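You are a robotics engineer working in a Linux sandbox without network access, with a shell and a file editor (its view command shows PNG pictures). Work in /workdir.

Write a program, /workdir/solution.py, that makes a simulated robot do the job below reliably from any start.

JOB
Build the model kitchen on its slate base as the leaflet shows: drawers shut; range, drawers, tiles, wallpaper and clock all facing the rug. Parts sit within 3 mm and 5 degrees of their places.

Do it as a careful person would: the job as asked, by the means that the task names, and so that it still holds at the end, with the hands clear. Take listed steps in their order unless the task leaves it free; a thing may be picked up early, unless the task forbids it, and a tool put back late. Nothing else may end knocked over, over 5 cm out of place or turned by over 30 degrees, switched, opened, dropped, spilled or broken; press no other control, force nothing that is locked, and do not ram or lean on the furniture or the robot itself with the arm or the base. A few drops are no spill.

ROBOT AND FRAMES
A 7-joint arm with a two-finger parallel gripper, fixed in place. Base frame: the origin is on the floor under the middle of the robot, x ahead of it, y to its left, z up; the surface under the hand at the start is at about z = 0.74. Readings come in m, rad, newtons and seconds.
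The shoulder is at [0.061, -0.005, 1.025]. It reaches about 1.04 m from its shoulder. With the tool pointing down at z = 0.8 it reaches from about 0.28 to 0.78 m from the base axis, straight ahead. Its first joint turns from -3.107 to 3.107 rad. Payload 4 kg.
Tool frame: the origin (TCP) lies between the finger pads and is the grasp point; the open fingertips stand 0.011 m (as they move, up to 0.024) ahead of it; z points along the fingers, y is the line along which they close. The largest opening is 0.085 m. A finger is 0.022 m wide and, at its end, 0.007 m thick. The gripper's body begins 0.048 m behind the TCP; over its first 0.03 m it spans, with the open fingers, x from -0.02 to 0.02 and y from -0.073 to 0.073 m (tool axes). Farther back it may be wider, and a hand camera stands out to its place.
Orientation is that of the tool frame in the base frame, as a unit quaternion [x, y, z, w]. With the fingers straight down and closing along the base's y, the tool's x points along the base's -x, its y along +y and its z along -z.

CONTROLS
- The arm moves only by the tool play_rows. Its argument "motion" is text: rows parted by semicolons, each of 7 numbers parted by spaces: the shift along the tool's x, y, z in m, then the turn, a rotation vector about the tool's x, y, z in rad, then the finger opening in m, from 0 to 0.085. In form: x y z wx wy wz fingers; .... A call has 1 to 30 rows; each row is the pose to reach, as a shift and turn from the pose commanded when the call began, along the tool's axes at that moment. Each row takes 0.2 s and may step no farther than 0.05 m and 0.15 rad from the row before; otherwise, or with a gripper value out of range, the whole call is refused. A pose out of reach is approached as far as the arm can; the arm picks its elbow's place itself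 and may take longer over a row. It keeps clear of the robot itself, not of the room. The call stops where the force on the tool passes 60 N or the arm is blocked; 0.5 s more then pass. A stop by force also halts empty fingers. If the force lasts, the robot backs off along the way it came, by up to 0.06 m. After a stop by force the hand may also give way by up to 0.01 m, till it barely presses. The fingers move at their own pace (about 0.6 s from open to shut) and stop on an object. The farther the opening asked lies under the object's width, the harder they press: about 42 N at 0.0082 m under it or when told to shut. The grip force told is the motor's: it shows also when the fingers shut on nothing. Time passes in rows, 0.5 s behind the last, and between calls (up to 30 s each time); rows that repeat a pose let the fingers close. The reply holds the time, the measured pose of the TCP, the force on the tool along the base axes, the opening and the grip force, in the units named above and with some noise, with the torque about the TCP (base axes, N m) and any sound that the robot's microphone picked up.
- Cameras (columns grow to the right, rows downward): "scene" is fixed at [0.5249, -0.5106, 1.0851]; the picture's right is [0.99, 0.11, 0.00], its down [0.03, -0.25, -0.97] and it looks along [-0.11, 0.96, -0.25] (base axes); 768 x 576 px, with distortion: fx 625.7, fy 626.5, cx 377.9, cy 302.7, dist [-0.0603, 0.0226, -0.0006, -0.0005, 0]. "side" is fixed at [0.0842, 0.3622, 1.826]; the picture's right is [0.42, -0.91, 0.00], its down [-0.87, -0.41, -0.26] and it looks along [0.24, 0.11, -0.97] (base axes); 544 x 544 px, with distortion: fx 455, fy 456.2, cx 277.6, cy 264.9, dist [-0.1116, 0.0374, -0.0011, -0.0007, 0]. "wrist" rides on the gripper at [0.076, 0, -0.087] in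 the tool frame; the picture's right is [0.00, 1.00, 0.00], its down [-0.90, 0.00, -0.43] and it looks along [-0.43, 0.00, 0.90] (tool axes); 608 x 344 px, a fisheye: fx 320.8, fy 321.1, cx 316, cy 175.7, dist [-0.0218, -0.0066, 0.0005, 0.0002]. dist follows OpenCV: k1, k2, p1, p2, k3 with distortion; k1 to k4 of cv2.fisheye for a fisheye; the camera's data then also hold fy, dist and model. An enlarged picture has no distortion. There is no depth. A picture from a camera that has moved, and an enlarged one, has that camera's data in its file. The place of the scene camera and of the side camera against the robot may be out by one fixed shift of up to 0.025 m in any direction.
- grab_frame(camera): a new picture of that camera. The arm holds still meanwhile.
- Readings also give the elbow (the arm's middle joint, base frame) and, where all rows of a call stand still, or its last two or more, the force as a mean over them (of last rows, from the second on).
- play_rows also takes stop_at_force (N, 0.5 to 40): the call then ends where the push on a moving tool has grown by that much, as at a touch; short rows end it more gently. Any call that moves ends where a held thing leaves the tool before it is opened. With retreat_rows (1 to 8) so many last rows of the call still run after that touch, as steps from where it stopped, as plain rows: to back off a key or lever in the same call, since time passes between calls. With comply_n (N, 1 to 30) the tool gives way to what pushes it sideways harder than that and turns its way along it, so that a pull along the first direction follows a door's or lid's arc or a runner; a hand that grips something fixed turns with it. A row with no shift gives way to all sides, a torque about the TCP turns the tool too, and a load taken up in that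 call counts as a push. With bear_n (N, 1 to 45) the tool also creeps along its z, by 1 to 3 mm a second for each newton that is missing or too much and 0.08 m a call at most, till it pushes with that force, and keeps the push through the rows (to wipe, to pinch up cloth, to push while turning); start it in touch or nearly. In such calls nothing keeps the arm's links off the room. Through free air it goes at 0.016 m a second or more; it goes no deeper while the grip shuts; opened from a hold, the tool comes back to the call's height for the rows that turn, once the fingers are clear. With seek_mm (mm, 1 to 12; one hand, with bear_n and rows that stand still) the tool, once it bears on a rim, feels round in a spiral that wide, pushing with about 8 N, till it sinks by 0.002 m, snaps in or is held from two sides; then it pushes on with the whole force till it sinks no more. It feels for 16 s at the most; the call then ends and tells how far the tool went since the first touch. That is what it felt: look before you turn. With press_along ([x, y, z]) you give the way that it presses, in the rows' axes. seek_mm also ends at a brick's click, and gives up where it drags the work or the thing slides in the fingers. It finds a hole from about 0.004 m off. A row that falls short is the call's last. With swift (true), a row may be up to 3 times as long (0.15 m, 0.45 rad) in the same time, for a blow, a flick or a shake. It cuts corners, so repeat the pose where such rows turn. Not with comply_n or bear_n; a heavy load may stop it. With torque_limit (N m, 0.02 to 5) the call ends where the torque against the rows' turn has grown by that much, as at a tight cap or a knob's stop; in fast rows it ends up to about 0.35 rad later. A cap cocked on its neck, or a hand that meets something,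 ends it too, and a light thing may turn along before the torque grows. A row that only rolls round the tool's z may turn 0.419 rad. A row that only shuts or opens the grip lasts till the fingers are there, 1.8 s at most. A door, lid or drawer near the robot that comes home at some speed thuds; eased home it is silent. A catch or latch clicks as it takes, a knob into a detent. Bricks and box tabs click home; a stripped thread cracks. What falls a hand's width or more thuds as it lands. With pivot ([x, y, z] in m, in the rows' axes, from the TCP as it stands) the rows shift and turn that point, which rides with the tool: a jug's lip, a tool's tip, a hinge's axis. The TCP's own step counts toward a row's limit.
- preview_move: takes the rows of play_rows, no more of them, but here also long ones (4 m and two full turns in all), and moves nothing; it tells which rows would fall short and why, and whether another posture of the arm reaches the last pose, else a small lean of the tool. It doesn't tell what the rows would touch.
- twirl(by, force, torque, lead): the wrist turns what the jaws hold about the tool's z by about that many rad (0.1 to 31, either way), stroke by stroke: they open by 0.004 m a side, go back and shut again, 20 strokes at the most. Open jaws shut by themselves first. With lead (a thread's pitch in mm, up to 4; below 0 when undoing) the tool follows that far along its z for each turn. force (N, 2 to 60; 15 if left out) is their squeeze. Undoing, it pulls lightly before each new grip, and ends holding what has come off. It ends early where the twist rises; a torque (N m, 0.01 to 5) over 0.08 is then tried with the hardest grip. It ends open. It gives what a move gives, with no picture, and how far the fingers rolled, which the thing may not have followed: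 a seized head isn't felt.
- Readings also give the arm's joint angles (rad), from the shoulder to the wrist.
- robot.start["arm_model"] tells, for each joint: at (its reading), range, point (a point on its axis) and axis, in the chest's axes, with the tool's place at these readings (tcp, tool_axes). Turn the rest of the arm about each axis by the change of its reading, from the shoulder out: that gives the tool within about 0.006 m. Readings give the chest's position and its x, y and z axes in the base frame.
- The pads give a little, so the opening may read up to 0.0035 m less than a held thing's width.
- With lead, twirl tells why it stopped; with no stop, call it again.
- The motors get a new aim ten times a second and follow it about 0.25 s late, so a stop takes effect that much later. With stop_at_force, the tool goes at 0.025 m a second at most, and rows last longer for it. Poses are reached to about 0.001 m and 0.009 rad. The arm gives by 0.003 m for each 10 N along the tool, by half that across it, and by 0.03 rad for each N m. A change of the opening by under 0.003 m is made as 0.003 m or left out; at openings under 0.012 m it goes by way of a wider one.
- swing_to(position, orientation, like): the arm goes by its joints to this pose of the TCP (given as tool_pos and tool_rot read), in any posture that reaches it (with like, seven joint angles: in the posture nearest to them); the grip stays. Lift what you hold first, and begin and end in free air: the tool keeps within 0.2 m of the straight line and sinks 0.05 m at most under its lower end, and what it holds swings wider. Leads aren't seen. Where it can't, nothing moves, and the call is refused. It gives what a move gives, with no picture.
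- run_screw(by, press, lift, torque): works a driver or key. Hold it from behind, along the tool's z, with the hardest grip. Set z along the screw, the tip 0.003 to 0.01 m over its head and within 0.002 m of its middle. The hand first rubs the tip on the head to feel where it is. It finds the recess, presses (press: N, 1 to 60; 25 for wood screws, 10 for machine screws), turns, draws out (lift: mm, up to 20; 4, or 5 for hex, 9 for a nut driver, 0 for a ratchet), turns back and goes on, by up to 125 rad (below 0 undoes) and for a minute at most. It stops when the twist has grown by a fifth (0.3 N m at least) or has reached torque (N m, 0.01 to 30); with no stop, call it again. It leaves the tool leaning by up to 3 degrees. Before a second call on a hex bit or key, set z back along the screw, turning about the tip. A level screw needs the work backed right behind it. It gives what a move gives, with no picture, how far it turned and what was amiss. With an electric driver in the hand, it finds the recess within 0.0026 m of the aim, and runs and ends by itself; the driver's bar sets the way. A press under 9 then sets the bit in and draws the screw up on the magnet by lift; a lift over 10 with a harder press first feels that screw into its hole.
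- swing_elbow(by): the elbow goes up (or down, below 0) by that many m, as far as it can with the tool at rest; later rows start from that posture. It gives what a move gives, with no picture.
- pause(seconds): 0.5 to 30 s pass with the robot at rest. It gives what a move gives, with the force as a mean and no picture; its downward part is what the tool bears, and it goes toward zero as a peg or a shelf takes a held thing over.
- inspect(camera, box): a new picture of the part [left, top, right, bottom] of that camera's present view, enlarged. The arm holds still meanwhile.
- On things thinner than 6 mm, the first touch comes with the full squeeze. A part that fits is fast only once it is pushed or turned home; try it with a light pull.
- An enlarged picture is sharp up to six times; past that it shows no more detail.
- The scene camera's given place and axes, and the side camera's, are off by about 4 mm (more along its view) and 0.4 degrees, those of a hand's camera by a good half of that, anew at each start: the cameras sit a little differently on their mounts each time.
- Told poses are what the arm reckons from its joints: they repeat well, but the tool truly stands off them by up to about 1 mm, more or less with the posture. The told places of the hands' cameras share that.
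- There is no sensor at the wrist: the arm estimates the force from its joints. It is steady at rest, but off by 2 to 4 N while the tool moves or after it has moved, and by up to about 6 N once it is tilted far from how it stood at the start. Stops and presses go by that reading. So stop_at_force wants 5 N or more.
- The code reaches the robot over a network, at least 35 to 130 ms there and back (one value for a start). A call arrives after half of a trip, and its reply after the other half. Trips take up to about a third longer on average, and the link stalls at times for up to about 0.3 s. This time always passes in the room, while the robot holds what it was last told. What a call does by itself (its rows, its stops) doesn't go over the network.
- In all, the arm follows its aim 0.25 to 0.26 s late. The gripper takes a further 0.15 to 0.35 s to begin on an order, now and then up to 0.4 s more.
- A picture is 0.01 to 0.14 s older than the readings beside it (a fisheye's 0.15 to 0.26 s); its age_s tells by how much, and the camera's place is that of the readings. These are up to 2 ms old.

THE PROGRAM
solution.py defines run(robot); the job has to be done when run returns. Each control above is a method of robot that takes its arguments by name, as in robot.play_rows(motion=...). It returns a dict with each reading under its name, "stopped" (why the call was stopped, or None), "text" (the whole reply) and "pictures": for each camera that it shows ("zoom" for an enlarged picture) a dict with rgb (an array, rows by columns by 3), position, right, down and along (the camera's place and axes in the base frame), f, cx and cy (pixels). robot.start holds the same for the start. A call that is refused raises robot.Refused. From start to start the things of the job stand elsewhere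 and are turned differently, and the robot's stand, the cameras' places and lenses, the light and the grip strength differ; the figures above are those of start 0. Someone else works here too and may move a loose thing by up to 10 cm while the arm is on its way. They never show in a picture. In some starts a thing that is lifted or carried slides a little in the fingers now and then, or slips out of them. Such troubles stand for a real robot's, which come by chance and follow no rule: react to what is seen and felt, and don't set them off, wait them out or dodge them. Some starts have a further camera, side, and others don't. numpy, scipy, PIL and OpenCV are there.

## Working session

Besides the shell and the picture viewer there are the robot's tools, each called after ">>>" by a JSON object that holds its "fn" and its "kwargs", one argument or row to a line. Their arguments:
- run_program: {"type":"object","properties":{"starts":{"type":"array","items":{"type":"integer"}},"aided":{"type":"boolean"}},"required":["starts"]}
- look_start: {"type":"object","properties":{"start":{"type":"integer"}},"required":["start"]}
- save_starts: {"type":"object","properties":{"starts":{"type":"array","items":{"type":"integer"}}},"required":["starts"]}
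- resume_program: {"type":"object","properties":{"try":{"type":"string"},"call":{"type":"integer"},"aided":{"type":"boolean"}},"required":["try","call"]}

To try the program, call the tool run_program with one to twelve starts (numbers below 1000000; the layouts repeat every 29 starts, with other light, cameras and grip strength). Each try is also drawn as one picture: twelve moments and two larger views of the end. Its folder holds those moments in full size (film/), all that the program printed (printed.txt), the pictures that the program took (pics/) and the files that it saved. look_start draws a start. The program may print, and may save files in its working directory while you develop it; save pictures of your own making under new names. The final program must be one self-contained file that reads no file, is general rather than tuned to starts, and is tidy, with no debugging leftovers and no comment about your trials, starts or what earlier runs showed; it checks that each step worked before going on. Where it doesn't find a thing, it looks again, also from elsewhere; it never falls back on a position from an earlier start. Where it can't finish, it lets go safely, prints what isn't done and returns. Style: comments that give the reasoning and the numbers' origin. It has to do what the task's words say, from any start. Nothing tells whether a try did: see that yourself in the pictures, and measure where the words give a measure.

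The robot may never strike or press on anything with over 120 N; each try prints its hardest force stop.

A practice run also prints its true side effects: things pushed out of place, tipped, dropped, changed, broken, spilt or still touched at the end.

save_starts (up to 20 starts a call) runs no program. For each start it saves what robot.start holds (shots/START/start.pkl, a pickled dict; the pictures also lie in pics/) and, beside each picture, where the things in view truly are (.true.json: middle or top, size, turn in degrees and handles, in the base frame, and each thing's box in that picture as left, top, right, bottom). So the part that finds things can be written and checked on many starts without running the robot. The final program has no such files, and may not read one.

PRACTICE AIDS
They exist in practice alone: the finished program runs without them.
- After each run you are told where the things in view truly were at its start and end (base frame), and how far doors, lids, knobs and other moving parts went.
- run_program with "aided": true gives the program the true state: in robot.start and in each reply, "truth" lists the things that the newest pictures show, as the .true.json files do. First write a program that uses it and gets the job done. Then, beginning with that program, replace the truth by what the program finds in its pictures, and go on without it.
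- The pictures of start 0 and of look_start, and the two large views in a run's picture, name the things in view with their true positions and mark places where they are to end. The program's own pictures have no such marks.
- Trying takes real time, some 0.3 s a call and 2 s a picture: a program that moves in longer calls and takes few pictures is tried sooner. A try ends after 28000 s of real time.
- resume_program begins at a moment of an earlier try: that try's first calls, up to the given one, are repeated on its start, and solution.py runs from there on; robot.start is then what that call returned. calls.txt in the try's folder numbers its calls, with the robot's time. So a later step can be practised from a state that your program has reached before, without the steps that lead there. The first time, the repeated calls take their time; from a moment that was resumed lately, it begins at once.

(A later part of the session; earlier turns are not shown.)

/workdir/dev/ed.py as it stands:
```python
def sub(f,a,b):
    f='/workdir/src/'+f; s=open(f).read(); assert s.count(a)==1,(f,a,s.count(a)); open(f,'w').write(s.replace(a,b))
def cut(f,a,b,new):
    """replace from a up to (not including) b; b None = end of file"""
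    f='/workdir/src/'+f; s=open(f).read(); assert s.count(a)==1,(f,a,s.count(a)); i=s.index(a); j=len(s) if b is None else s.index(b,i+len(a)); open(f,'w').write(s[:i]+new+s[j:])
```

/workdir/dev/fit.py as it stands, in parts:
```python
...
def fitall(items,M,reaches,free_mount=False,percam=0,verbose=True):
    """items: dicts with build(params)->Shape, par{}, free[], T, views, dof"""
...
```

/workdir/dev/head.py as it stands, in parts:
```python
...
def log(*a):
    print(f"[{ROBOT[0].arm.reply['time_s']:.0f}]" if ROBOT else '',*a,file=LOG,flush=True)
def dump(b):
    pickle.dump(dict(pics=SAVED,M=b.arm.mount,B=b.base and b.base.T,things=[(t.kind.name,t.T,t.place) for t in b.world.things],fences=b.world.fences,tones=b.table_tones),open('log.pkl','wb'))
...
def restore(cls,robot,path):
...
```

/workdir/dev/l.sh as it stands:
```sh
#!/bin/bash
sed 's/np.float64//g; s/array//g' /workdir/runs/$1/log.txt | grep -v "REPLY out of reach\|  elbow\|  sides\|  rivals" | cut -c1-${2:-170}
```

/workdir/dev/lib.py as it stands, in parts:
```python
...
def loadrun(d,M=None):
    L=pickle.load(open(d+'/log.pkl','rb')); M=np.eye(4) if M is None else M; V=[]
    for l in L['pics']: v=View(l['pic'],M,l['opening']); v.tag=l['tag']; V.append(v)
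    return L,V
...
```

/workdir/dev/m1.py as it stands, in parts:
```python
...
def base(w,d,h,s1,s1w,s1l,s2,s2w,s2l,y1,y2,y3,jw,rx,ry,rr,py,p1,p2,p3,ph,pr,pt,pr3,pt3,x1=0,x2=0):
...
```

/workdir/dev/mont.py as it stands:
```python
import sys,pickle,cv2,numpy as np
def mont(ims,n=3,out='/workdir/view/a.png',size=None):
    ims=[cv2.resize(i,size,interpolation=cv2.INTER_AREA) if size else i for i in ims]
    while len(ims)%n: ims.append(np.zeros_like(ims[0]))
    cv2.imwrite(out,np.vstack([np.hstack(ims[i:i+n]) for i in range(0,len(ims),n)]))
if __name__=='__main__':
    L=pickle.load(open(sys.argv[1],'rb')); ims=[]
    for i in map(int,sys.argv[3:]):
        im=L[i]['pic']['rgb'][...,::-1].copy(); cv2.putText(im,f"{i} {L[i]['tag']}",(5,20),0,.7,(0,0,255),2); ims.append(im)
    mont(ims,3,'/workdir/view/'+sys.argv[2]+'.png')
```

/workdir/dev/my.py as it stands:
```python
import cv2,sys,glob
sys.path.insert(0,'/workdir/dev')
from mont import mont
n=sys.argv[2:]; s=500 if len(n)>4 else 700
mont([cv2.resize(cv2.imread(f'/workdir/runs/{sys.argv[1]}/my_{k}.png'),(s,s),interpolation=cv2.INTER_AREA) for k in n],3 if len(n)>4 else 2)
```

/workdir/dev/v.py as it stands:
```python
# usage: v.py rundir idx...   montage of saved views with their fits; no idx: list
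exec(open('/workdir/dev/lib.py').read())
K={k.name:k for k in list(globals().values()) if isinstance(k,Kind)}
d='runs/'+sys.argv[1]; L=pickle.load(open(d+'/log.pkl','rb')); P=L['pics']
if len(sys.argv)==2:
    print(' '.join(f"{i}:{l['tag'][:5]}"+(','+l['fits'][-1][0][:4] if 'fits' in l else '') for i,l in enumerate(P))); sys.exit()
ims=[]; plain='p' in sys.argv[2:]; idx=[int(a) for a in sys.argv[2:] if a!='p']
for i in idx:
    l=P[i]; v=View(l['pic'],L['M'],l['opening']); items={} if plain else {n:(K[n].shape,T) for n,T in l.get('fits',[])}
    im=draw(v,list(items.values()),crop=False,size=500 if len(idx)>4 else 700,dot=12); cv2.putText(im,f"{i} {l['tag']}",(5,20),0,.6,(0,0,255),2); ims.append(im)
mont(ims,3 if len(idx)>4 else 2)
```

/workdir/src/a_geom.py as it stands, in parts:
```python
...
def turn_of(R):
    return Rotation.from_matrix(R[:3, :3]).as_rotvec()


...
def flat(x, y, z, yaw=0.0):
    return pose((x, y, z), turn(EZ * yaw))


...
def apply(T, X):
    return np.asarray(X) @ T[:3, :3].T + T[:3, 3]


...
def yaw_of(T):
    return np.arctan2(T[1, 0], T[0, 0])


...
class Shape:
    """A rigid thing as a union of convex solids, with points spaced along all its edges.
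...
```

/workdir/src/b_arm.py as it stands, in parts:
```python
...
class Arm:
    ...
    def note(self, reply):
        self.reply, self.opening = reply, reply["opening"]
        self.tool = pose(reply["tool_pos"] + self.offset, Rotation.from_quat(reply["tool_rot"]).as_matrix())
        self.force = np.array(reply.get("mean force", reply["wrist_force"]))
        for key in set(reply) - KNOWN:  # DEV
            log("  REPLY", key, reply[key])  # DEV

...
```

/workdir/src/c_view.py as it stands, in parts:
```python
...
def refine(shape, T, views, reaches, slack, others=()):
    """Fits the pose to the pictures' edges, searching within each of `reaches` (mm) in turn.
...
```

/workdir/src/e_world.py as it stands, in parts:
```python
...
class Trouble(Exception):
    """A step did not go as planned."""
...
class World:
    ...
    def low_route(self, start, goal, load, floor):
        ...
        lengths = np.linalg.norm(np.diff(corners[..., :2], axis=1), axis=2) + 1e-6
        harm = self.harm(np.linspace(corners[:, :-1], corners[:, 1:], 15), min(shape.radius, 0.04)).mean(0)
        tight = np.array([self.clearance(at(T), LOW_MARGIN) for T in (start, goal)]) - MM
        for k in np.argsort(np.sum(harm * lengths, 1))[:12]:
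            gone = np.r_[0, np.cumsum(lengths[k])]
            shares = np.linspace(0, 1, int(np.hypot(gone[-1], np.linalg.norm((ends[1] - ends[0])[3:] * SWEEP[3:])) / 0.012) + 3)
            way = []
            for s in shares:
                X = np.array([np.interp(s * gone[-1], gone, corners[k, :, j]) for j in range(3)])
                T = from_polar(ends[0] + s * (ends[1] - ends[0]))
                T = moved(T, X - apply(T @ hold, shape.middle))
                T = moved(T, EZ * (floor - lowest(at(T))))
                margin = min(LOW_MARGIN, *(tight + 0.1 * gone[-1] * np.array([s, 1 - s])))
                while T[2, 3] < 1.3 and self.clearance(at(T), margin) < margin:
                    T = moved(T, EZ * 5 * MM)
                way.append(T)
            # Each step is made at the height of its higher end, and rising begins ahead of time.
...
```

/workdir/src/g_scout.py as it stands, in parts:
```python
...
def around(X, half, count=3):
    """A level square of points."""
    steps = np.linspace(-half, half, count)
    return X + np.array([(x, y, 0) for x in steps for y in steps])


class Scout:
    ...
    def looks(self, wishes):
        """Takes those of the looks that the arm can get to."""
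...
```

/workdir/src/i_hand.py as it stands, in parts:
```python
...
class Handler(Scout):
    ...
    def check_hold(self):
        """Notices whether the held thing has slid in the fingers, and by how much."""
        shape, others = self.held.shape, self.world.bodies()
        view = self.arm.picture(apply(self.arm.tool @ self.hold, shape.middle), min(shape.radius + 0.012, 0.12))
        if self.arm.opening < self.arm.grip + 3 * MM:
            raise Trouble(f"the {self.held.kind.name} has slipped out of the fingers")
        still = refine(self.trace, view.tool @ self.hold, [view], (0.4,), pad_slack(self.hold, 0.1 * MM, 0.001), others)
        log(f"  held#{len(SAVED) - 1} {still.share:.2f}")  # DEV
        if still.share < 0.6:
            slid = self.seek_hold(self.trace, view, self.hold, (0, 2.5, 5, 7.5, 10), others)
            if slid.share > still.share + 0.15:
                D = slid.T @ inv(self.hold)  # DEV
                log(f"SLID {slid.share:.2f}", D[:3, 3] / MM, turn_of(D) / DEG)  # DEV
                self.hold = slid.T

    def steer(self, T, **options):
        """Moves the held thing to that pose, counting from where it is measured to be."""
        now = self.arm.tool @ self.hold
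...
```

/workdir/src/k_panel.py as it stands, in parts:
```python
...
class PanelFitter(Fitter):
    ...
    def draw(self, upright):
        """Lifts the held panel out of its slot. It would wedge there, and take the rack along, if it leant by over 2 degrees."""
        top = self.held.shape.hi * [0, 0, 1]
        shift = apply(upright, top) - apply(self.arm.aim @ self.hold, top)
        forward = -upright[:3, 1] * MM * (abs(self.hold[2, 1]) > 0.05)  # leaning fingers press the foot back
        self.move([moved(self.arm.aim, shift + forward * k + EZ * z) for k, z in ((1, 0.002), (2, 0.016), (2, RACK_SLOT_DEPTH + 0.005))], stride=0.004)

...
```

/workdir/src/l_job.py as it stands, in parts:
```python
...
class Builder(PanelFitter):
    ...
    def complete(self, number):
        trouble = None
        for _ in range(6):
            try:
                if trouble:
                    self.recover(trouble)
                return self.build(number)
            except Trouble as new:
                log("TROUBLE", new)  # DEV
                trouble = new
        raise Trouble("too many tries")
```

View /workdir/view/a.png

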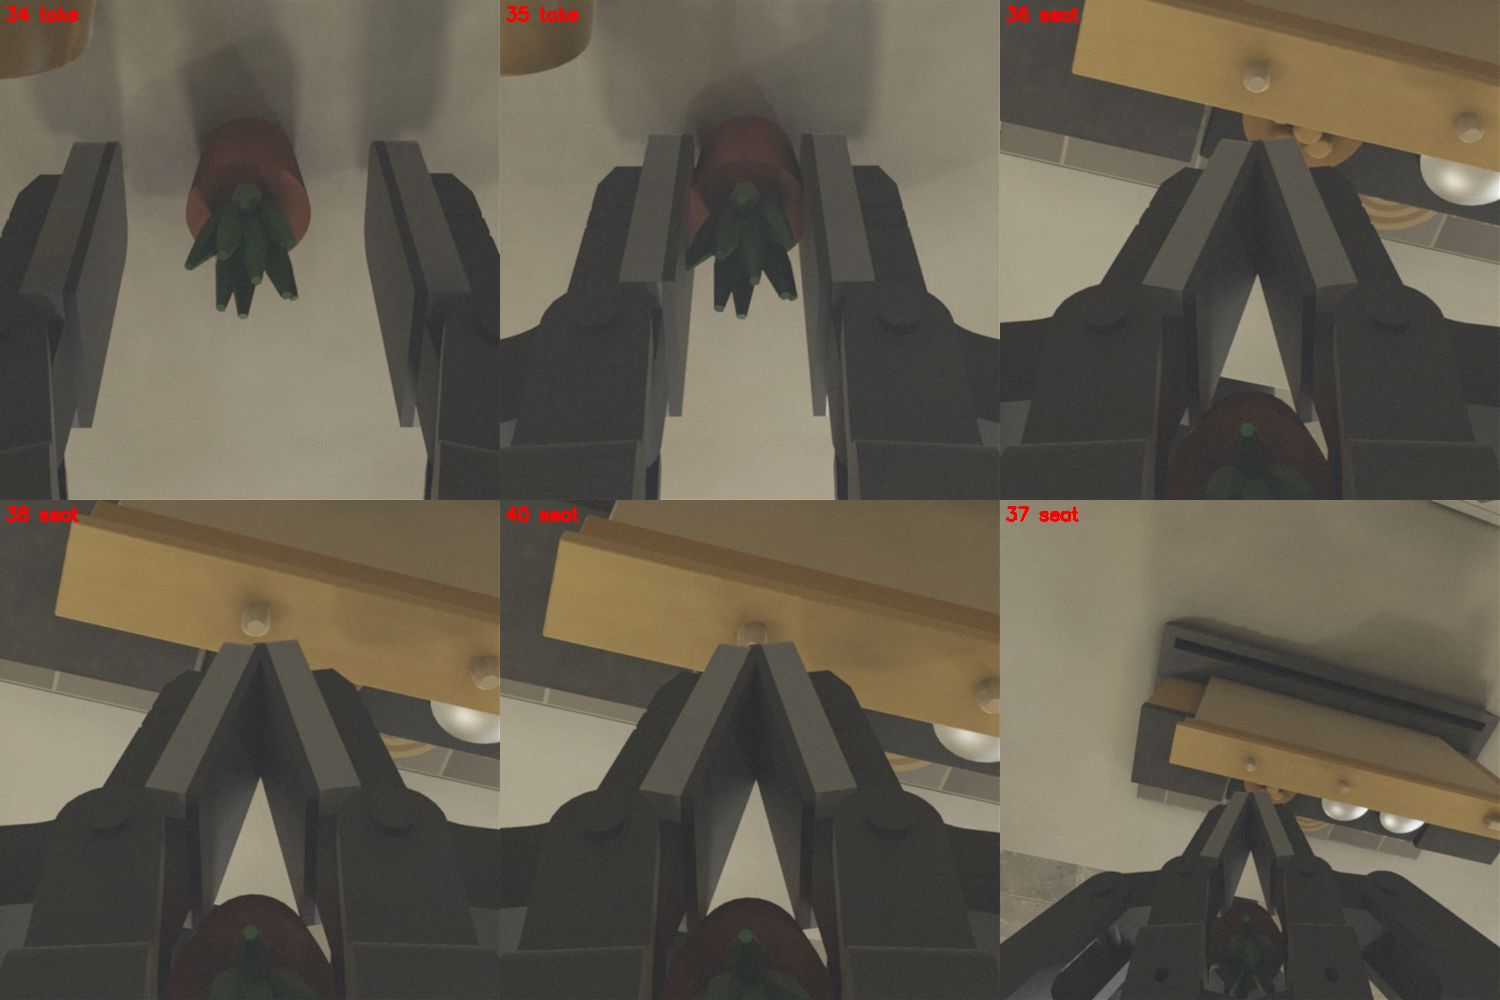

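```bash
cd /workdir; grep -c SLID runs/023_*/log.txt; grep -h "held#" runs/023_*/log.txt | awk '{print $3}' | sort -n | uniq -c | awk '{printf "%s:%s ",$2,$1}'; python3 - <<'E'
exec(open('/workdir/dev/ed.py').read())
sub('l_job.py','range(6)','range(3)')
sub('i_hand.py','''                self.hold = slid.T
''','''                self.hold = slid.T
            elif still.share < 0.45:
                raise Trouble(f"the {self.held.kind.name} does not show in the fingers")
''')
E
```

```text
runs/023_start0/log.txt:0
runs/023_start2/log.txt:2
runs/023_start3/log.txt:0
runs/023_start6/log.txt:0
0.19:1 0.31:1 0.58:1 0.61:2 0.62:3 0.63:3 0.64:2 0.65:2 0.66:1 0.68:2 0.69:2 0.70:4 0.71:3 0.72:3 0.73:5 0.74:5 0.75:11 0.76:4 0.77:8 0.78:7 0.79:7 0.80:7 0.81:11 0.82:7 0.83:2 0.84:5 0.85:6 0.86:10 0.87:8 0.88:5 0.89:3 0.90:8 0.91:3 0.92:3 0.93:3 
```

>>> {"fn": "resume_program", "kwargs": {
  "try": "023_start3",
  "call": 1086
}}

```text
start 3: the program ran to its end; ended at 1797 s after 426 calls; force stops 0; side effects: none; picture: runs/031_start3/film.png
truly, at the start (base frame, m): model range middle [0.244, 0.611, 0.778], turned -45.0 degrees; model hotplate lid middle [0.191, 0.514, 0.746], turned -107.0 degrees; model hotplate lid middle [0.177, 0.712, 0.746], turned 141.0 degrees; model scone board middle [0.68, 0.162, 0.749], turned 16.0 degrees; model unit carcass middle [0.036, 0.625, 0.776], turned -74.0 degrees; model worktop middle [0.086, 0.473, 0.744], turned -25.0 degrees; model drawer middle [0.41, 0.183, 0.749], turned 11.0 degrees; model drawer middle [0.495, 0.206, 0.749], turned -40.0 degrees; model drawer middle [0.337, 0.234, 0.749], turned 124.0 degrees; model unit carcass middle [0.141, 0.601, 0.776], turned 173.0 degrees; model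 worktop middle [0.182, 0.398, 0.744], turned -64.0 degrees; model drawer middle [0.478, 0.127, 0.749], turned -53.0 degrees; model drawer middle [0.548, 0.043, 0.749], turned -128.0 degrees; model drawer middle [0.576, 0.248, 0.749], turned -169.0 degrees; model tile panel middle [0.302, 0.709, 0.81], turned -35.0 degrees; model wallpaper wall middle [0.328, 0.746, 0.843], turned -35.0 degrees
truly, at the end (base frame, m): model range middle [0.371, 0.412, 0.8], turned -45.0 degrees; model hotplate lid middle [0.375, 0.408, 0.84], turned -107.0 degrees; model hotplate lid middle [0.403, 0.38, 0.84], turned 51.0 degrees; model scone board middle [0.341, 0.442, 0.843], turned 121.0 degrees; model unit carcass middle [0.303, 0.482, 0.798], turned -45.0 degrees; model worktop middle [0.301, 0.481, 0.835], turned -45.0 degrees; model drawer middle [0.438, 0.342, 0.78], turned -45.0 degrees; model drawer middle [0.3, 0.478, 0.819], turned -45.0 degrees; model drawer middle [0.436, 0.342, 0.819], turned -45.0 degrees; model unit carcass middle [0.44, 0.345, 0.798], turned -45.0 degrees; model worktop middle [0.439, 0.344, 0.835], turned -45.0 degrees; model drawer middle [0.437, 0.342, 0.799], turned -45.0 degrees; model drawer middle [0.3, 0.48, 0.78], turned -45.0 degrees; model drawer middle [0.3, 0.479, 0.799], turned -45.0 degrees; model tile panel middle [0.39, 0.434, 0.811], turned -45.0 degrees; model wallpaper wall middle [0.442, 0.533, 0.783], turned -48.0 degrees
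```

```bash
cd /workdir && dev/l.sh 031_start3 | grep -v "  fit#\|low way\|CHECKP" | sed -n '/BUILT 15/,$p' | head -100
```

```text
[1467] BUILT 15 mantel [-1.12  0.44  0.  ] 0.2
[1467] === 16 plant
[1489] plan plant 0.28 [ 0.    0.   29.37] [ 0.  0. -1.] 0.039 0.031
[1505]   gripped 18.3 19.0 25.2 [2.93 2.32 0.26]
[1519]   held#36 0.86
[1522]   held#38 0.88
[1526]   held#40 0.89
[1529]   feel [0. 0. 0.] [ 0.99 -0.57  0.71] [1.35 3.14 0.84]
[1534] BUILT 16 plant [-0.15 -0.13  0.  ] 0.1
[1534] === 17 vase
[1556] plan vase 0.4 [ 0.    0.   26.18] [ 0.  0. -1.] 0.0388 0.0308
[1571]   gripped 18.9 18.8 27.4 [1.8  2.61 0.57]
[1586]   held#50 0.60
[1589]   held#52 0.60
[1592]   held#54 0.58
[1592] SLID 0.84 [-0.57 -0.01 -0.31] [-0.01  1.41  0.  ]
[1596]   feel [0. 0. 0.] [ 0.42 -0.65 -0.49] [1.03 0.87 0.27]
[1601] BUILT 17 vase [0.01 0.16 0.  ] 0.0
[1601] === 18 clock
[1620] plan clock 0.13 [ 0.    0.   37.84] [ 0.  0. -1.] 0.0482 0.0402
[1639]   gripped 27.6 28.2 32.8 [1.63 5.21 0.91]
[1650]   held#64 0.87
[1653]   held#66 0.88
[1656]   held#68 0.86
[1660]   feel [0. 0. 0.] [0.93 0.05 0.76] [3.12 2.33 2.4 ]
[1665] BUILT 18 clock [0.31 0.5  0.  ] -0.2
[1665] === 19 wallpaper wall
[1683]   racked#73 0.52 1586 [ 0.44 46.73  4.9 ] [0.59 0.   0.15]
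[1683] plan wallpaper wall 1 0.016
[1683]   nip 1 18.0
[1696]   racked#74 0.81 443 [-0.23 45.08  4.88] [0.69 0.   0.08]
[1698]   racked#75 0.76 687 [-0.12 43.46  4.86] [0.22 0.   0.13]
[1702]   gripped 8.4 9.147293898948854 28.3 [ 0.36  2.08 -1.27]
[1705]   panel#76 0.86 201 [ 1.48 -1.29 -0.54] [14.95 -0.73 -0.09] 7.2
[1705]   stand 10.0 3.0533581478344862
[1709]   lowered [-0.57  0.39  0.38] [0.95 1.51 1.25]
[1714]   gripped 7.2 7.0 36.6 [ 1.87  2.3  -0.39]
[1715]   panel#77 0.69 246 [ 1.32  0.9  -1.55] [5.81 0.69 0.11] 7.2
[1717]   panel#78 0.74 238 [ 3.29 -0.   -0.75] [-0.04  1.34 -0.01] 6.9
[1728]   panel#79 0.64 251 [ 0.38  0.06 -3.05] [-0.7  -4.49 -0.27] 6.9
[1732]   corner [-2.6   7.99 23.11] [-0.15  1.48 -0.11]
[1733]   panel#81 0.68 269 [ 0.85 -0.07 -2.97] [ 0.01 -4.23  0.16] 6.9
[1735]   corner [-3.23 -0.58 20.76] [ 0.37  1.06 -0.1 ]
[1736]   panel#83 0.80 297 [ 0.07 -0.18 -6.34] [ 0.24 -4.76  0.13] 7.2
[1739]   corner [-3.64 -0.71 19.11] [0.17 1.25 0.1 ]
[1740]   panel#85 0.78 315 [-0.75 -0.34 -5.51] [ 0.51 -1.77 -0.07] 7.2
[1741]   corner [ 0.88  0.55 14.82] [ 0.62 -0.32 -0.02]
[1743]   feel [0. 0. 0.] [ 1.12  0.94 -0.22] [ 4.04  2.69 -2.76]
[1745]   ease 4 [ 0.11  0.31 -0.81] [ 0.7  -1.64  0.06] [ 2.03  3.59 -1.53]
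[1748]   ease 7 [ 0.74  0.09 -0.88] [ 0.65 -1.75 -0.02] [ 3.06  2.84 -1.08]
[1750]   ease 16 [0.87 1.3  4.97] [ 0.9  -1.93  0.09] [2.81 1.36 8.53]
[1750] TROUBLE the wallpaper wall stuck on its way in
[1761] === 19 wallpaper wall
[1765]   panel#87 0.59 304 [ 0.56  0.29 -0.04] [-0.54 -3.3   0.14] 6.9
[1769]   corner [-3.29  8.43 23.54] [-0.03  1.39  0.  ]
[1770]   panel#89 0.62 328 [ 0.05 -0.09 -5.93] [-0.12  3.11 -0.5 ] 6.9
[1772]   corner [-3.41  0.07 19.37] [ 0.35  1.56 -0.34]
[1774]   panel#91 0.76 310 [-2.41 -0.21  0.58] [ 0.43 -6.16  0.24] 7.2
[1776]   corner [-3.88 -1.88 18.28] [-0.06  1.23 -0.08]
[1777]   panel#93 0.77 318 [-0.55 -0.17  0.34] [ 0.66 -1.02  0.07] 7.2
[1778]   corner [-0.42  0.52 19.07] [ 0.57  0.33 -0.06]
[1781]   feel [0. 0. 0.] [ 0.7   0.63 -0.06] [ 1.31  3.08 -3.52]
[1783]   ease 4 [0.68 0.44 0.12] [ 0.7  -1.13 -0.02] [ 1.62  3.33 -3.11]
[1785]   ease 7 [-0.44  0.48  0.06] [ 0.75 -0.82 -0.03] [ 4.49  2.74 -2.87]
[1788]   ease 16 [0.43 0.38 3.12] [ 0.63 -1.05  0.03] [2.58 1.31 2.59]
[1794] TROUBLE the wallpaper wall did not stay where it was put
[1797] Traceback (most recent call last):
  File "solution.py", line 9, in run
    for n in range(14,20): b.complete(n); checkpoint(b,str(n))
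                           ~~~~~~~~~~^^^
  File "/workdir/src/l_job.py", line 53, in complete
    self.recover(trouble)
    ~~~~~~~~~~~~^^^^^^^^^
  File "/workdir/src/l_job.py", line 46, in recover
    self.recover_from(trouble.thing.kind, trouble.thing.centre, trouble.fallen)
    ~~~~~~~~~~~~~~~~~^^^^^^^^^^^^^^^^^^^^^^^^^^^^^^^^^^^^^^^^^^^^^^^^^^^^^^^^^^
  File "/workdir/src/g_scout.py", line 182, in recover_from
    B, wanted = pose((*self.base.T[:2, 3], TABLE), self.base.T[:3, :3]), self.missing(kind) - 1
                                                                         ~~~~~~~~~~~~^^^^^^
  File "/workdir/src/g_scout.py", line 196, in missing
    return STOCK[kind] - len(self.world.all(kind))
           ~~~~~^^^^^^
KeyError: <<run_path>.Kind object at 0x7fc69aa3cbb0>
```

```bash
cd /workdir && python3 dev/v.py 031_start3 76 77 78 79 81 83 && cp view/a.png view/b.png && python3 dev/my.py 031_start3 walla wallb wallc wallstuck
```

```text
(no output)
```

View /workdir/view/b.png

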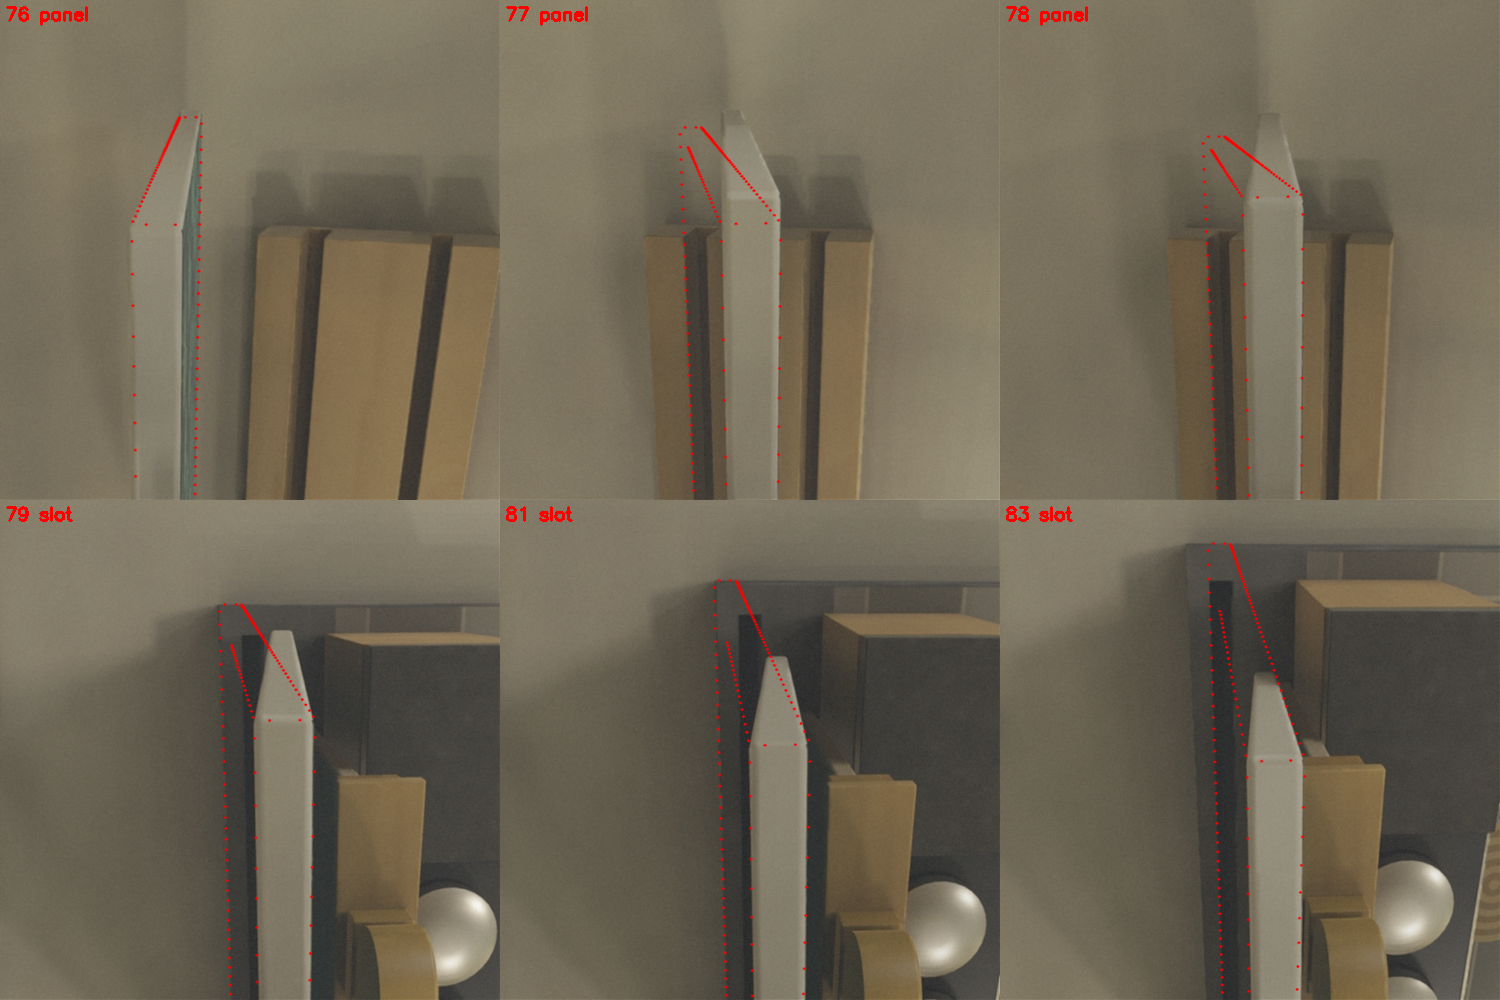

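View /workdir/view/a.png

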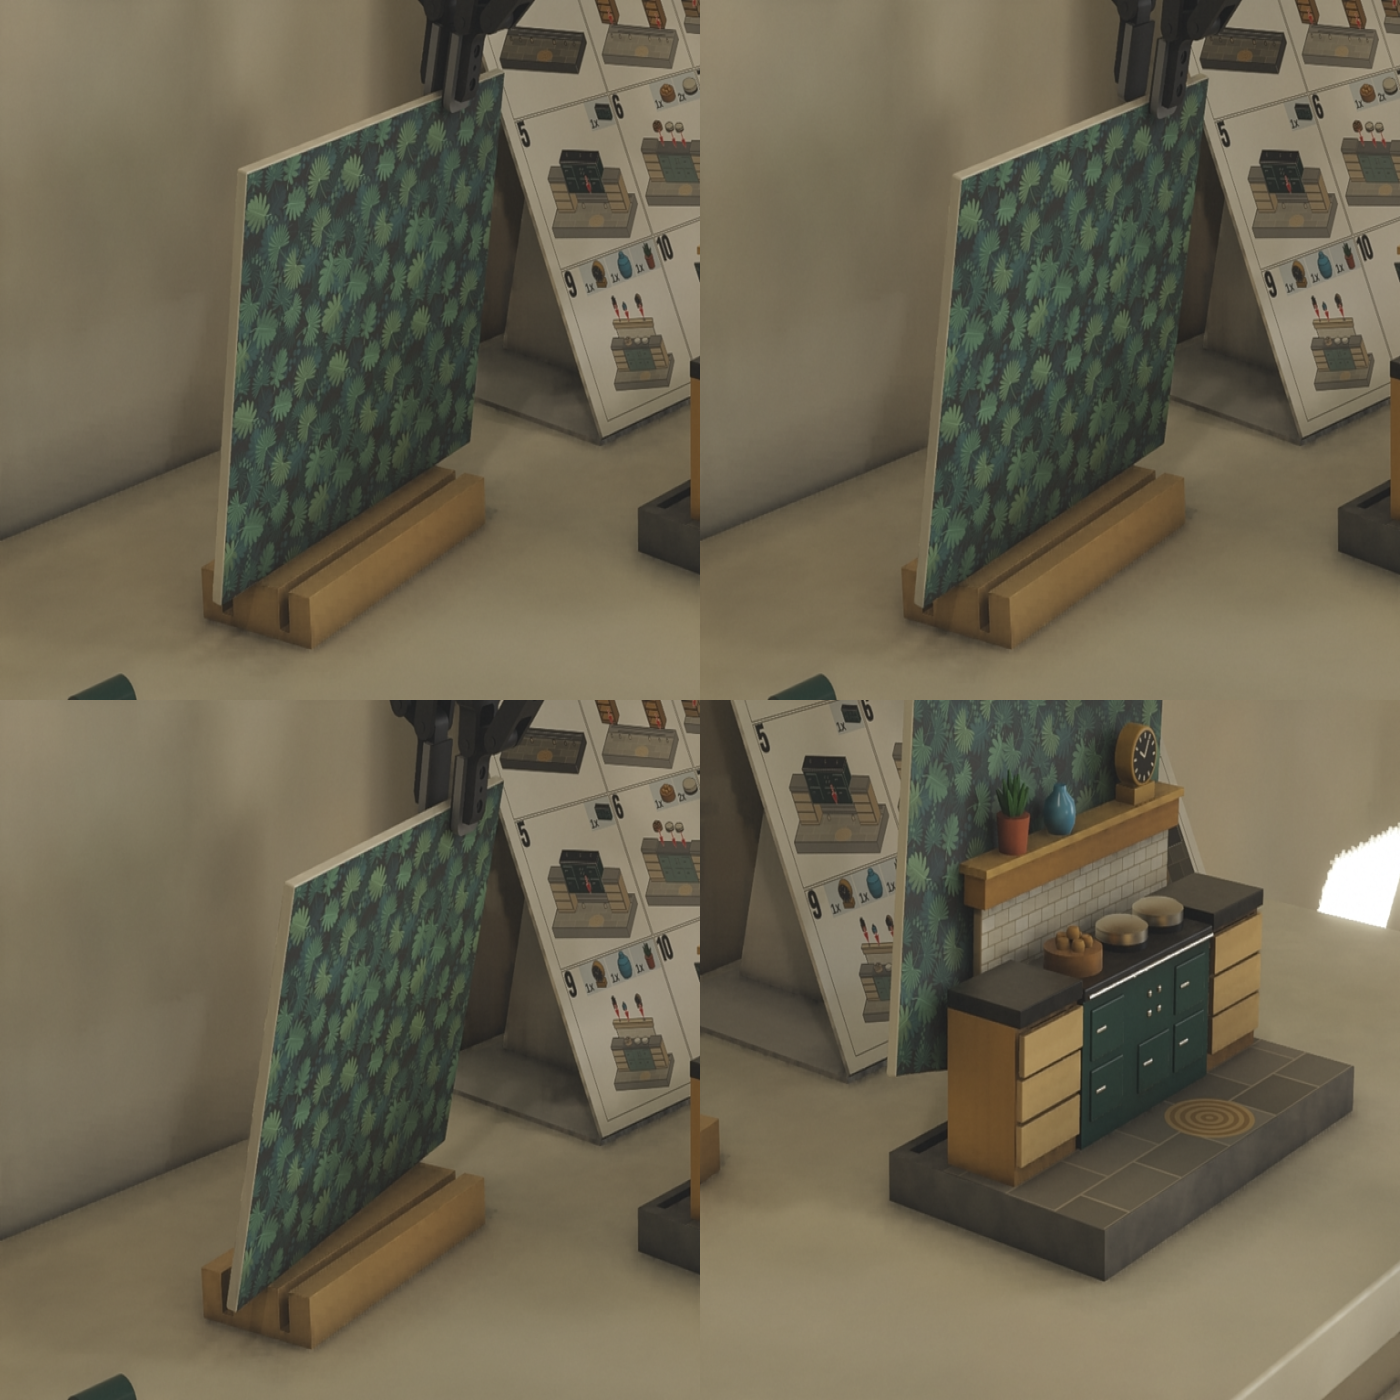

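```bash
cd /workdir; tail -2 runs/031_start3/calls.txt; cat > solution.py <<'E'
exec(open('/workdir/dev/head.py').read())
def run(robot):
    b=restore(Builder,robot,'031_start3/cp_18.pkl')
    b.arm.note(robot.start); b.arm.aim=b.arm.tool; b.arm.grip=WIDE_OPEN
    b.world.things.remove(b.world.all(WALL)[0])
    try:
        r=b.world.all(RACK)[0]; b.arm.tag='rack'
        b.looks((around(apply(r.T,(x,0.02,0.02)),0.02),0.17,EZ+r.T[:3,:3]@d,0.055,[r]) for x,d in ((0.08,(1.5,-0.3,0)),(0.08,(1,0.3,0)),(0.07,(0,-1,0)),(0.07,(0,0,0)),(-0.07,(0,-1,0)),(-0.07,(-1,-0.5,0))))
        b.arm.tag='audit'; B=b.base.T
        b.looks((around(apply(B,(x,0.02,z)),0.03),0.25,EZ+B[:3,:3]@d,0.09,b.world.things) for x,z,d in ((0.07,0.05,(1,-1.5,0)),(0.05,0.12,(1,-1.5,0)),(0,0.12,(0,-2,0)),(0,0.05,(0,-2,0)),(-0.05,0.12,(-1,-1.5,0)),(-0.07,0.05,(-1,-1.5,0))))
    except: log(traceback.format_exc())
    dump(b)
E
```

```text
1511 1796.6 s play_rows
1512 1797.3 s play_rows
```

>>> {"fn": "resume_program", "kwargs": {
  "try": "031_start3",
  "call": 1512
}}

```text
start 3: the program ran to its end; ended at 1921 s after 67 calls; force stops 0; side effects: none; picture: runs/032_start3/film.png
truly, at the start (base frame, m): model range middle [0.244, 0.611, 0.778], turned -45.0 degrees; model hotplate lid middle [0.191, 0.514, 0.746], turned -107.0 degrees; model hotplate lid middle [0.177, 0.712, 0.746], turned 141.0 degrees; model scone board middle [0.68, 0.162, 0.749], turned 16.0 degrees; model unit carcass middle [0.036, 0.625, 0.776], turned -74.0 degrees; model worktop middle [0.086, 0.473, 0.744], turned -25.0 degrees; model drawer middle [0.41, 0.183, 0.749], turned 11.0 degrees; model drawer middle [0.495, 0.206, 0.749], turned -40.0 degrees; model drawer middle [0.337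, 0.234, 0.749], turned 124.0 degrees; model unit carcass middle [0.141, 0.601, 0.776], turned 173.0 degrees; model worktop middle [0.182, 0.398, 0.744], turned -64.0 degrees; model drawer middle [0.478, 0.127, 0.749], turned -53.0 degrees; model drawer middle [0.548, 0.043, 0.749], turned -128.0 degrees; model drawer middle [0.576, 0.248, 0.749], turned -169.0 degrees; model tile panel middle [0.302, 0.709, 0.81], turned -35.0 degrees; model wallpaper wall middle [0.328, 0.746, 0.843], turned -35.0 degrees
truly, at the end (base frame, m): model range middle [0.371, 0.412, 0.8], turned -45.0 degrees; model hotplate lid middle [0.375, 0.407, 0.84], turned -107.0 degrees; model hotplate lid middle [0.403, 0.38, 0.84], turned 51.0 degrees; model scone board middle [0.341, 0.442, 0.843], turned 121.0 degrees; model unit carcass middle [0.303, 0.482, 0.798], turned -45.0 degrees; model worktop middle [0.301, 0.481, 0.835], turned -45.0 degrees; model drawer middle [0.438, 0.342, 0.78], turned -45.0 degrees; model drawer middle [0.3, 0.478, 0.819], turned -45.0 degrees; model drawer middle [0.436, 0.342, 0.819], turned -45.0 degrees; model unit carcass middle [0.44, 0.345, 0.798], turned -45.0 degrees; model worktop middle [0.438, 0.344, 0.835], turned -45.0 degrees; model drawer middle [0.437, 0.342, 0.799], turned -45.0 degrees; model drawer middle [0.3, 0.48, 0.78], turned -45.0 degrees; model drawer middle [0.3, 0.479, 0.799], turned -45.0 degrees; model tile panel middle [0.39, 0.433, 0.811], turned -45.0 degrees; model wallpaper wall middle [0.43, 0.544, 0.782], turned -48.0 degrees
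```

```bash
cd /workdir && dev/l.sh 032_start3 | tail -5; python3 dev/v.py 032_start3 0 1 2 3 4 5
```

```text
(no output)
```

View /workdir/view/a.png

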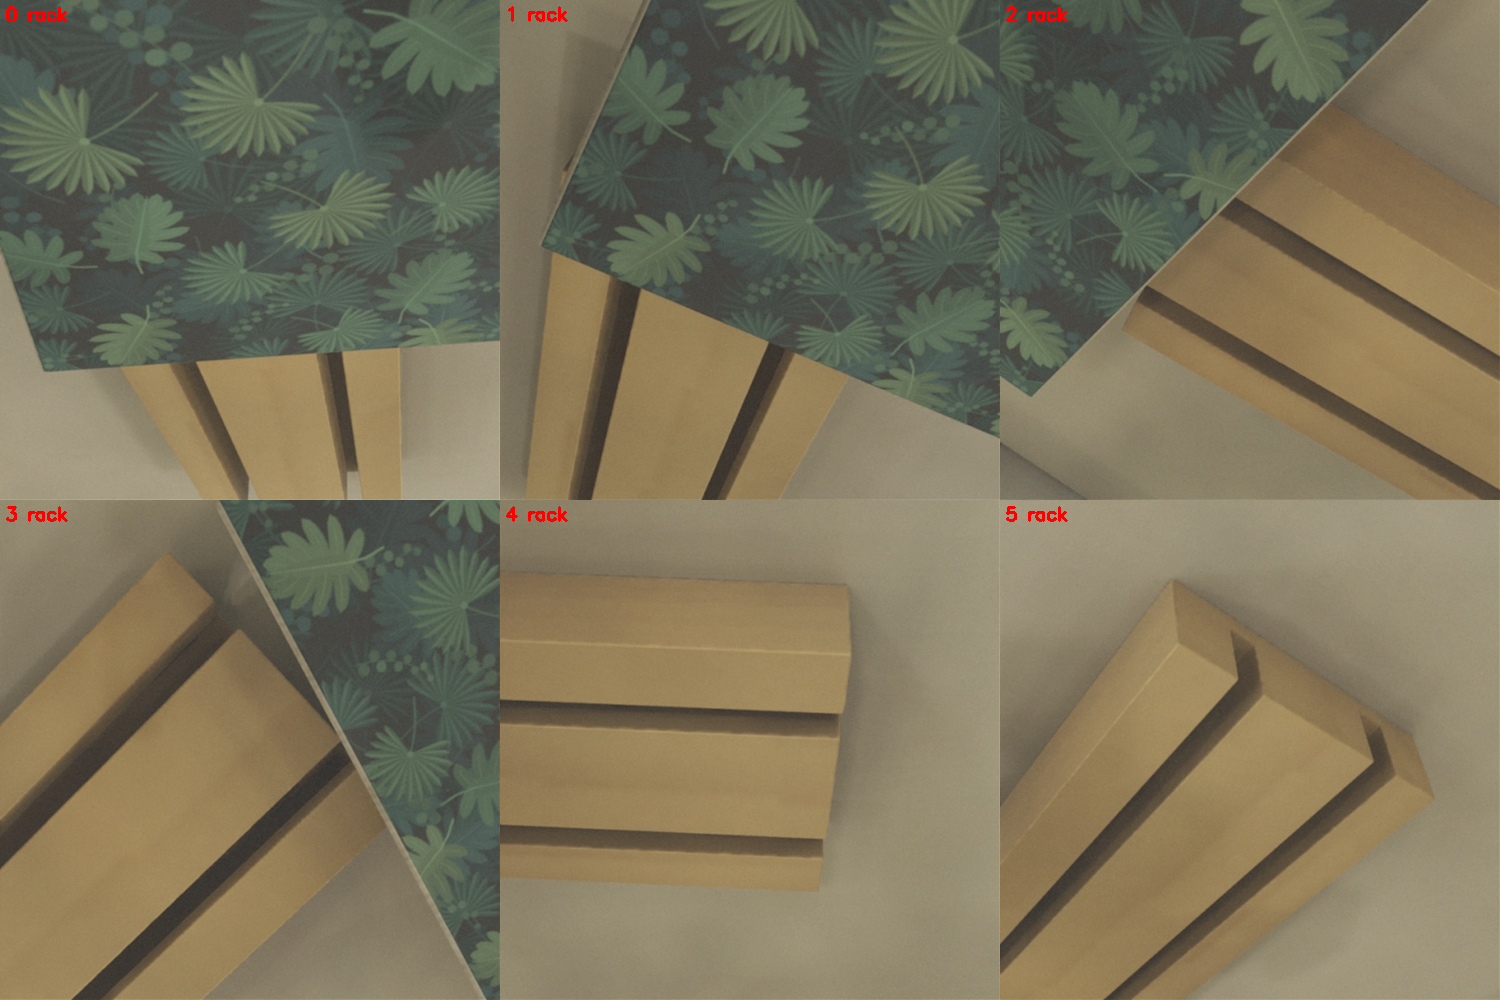

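```bash
cd /workdir && cat > dev/m8.py <<'E'
exec(open('/workdir/dev/fit.py').read())
L,V=loadrun('runs/032_start3'); M=L['M'].copy()
for v in V: v.mount=M
T={n:T for n,T,p in L['things']}
def rack(L,h,y0,y1,y2,y3,y4,y5,f): return Shape([box(-L,L,y0,y1,0,h),box(-L,L,y2,y3,0,h),box(-L,L,y4,y5,0,h),box(-L,L,y1,y2,0,f),box(-L,L,y3,y4,0,f)],step=2)
par=dict(L=90,h=24,y0=-18.5,y1=-3.5,y2=3.5,y3=38.5,y4=46.5,y5=61.5,f=5)
it=dict(build=rack,par=par,free=[k for k in par if k!='y1'],T=T['rack'],views=[V[k] for k in (1,2,3,4,5)],dof=[0,1,5])
fitall([it],M,(3,2,2,1.5,1.5,1,1,0.7,0.7,0.5,0.5),percam=30)
K={k.name:k for k in list(globals().values()) if isinstance(k,Kind)}
A=[v for v in V if v.tag=='audit']; bodies=[(K[n].shape,T) for n,T,p in L['things'] if n in K]
B=refine(BASE.shape,L['B'],A,(3,2,1.5,1,0.7),(3*MM,)*3+(0,0,0.02),[b for b in bodies if b[0] is not BASE.shape]); print('base',B.share,(inv(L['B'])@B.T)[:3,3]/MM)
B=flat(*B.T[:2,3],0.762,yaw_of(B.T))
for n,U,p in L['things']:
    if p is None: continue
    f=refine(K[n].shape,U,A,(3,2,1.5,1,0.7),(3*MM,)*3+(0.02,0.02,0.03*(K[n].turns>0)),[b for b in bodies if b[1] is not U]); D=inv(B@PLACES[p].T)@f.T
    print(p,n,round(f.share,2),round(f.length/MM),D[:3,3]/MM,turn_of(D)/DEG)
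mont([draw(V[k],[(it['shape'],it['T'])],size=500,dot=12,crop=False) for k in (3,4,5)]+[draw(V[k],[],size=500,crop=False) for k in (6,7,8)],3)
E
python3 dev/m8.py
```

```text
rms 0.06974610598752186 inl 0.7941246424049837 mount [ 0.17  0.73 -2.59] [ 0.02 -0.04  0.14]
rack [303.89 712.44 740.  ] -34.17 {'L': 89.88, 'h': 23.44, 'y0': -18.97, 'y2': -3.46, 'y3': 38.08, 'y4': 45.89, 'y5': 60.9, 'f': -0.04}
base 0.5792701355224893 [-0.01  0.11 -0.91]
0 carcass 0.68 407 [ 0.55  0.34 -0.72] [ 0.56 -0.13  0.  ]
1 carcass 0.74 160 [ 0.16 -0.25 -0.38] [-0.03 -0.34 -2.59]
2 drawer 0.83 260 [ 0.68 -0.03 -1.86] [-2.34 -0.36 -0.35]
3 drawer 0.68 311 [ 1.29  0.06 -1.6 ] [-1.84 -0.7  -0.43]
4 drawer 0.73 616 [ 1.28 -1.33 -1.34] [-2.11 -0.2  -0.55]
5 drawer 0.75 285 [ 0.39 -0.58 -0.81] [-1.65  0.52  0.4 ]
6 drawer 0.71 306 [-0.07 -1.79 -0.48] [-1.88  0.01 -0.23]
7 drawer 0.72 399 [-0.01 -2.25 -0.73] [-2.18 -0.47 -0.23]
8 worktop 0.69 980 [ 0.08 -0.14  0.08] [-0.15 -0.   -0.51]
9 worktop 0.65 789 [ 0.22 -0.83 -0.39] [-0.36  0.31 -0.21]
10 range 0.37 2658 [0.88 0.71 6.2 ] [ 0.78 -0.19 -0.48]
11 scone board 0.4 393 [ 0.4 -0.3  4.5] [-0.16  0.07 -0.48]
12 hotplate lid 0.7 482 [ 1.11 -0.32 -0.91] [ 0.7  -1.   -0.48]
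13 hotplate lid 0.71 471 [ 1.22  0.06 -0.92] [ 0.68 -1.22 -0.48]
14 tile panel 0.61 344 [ 0.44 -0.98 -0.  ] [ 0.62 -0.14 -0.21]
15 mantel 0.58 3662 [ 0.86 -2.84 -0.3 ] [ 0.95 -0.18 -0.26]
16 plant 0.76 294 [ 0.99 -4.16  0.2 ] [ 0.11 -0.28 -0.1 ]
17 vase 0.6 412 [ 1.1  -4.02  0.33] [ 0.5  -0.48 -0.1 ]
18 clock 0.61 1052 [ 0.99 -3.23  0.23] [ 1.28 -0.33  0.23]
```

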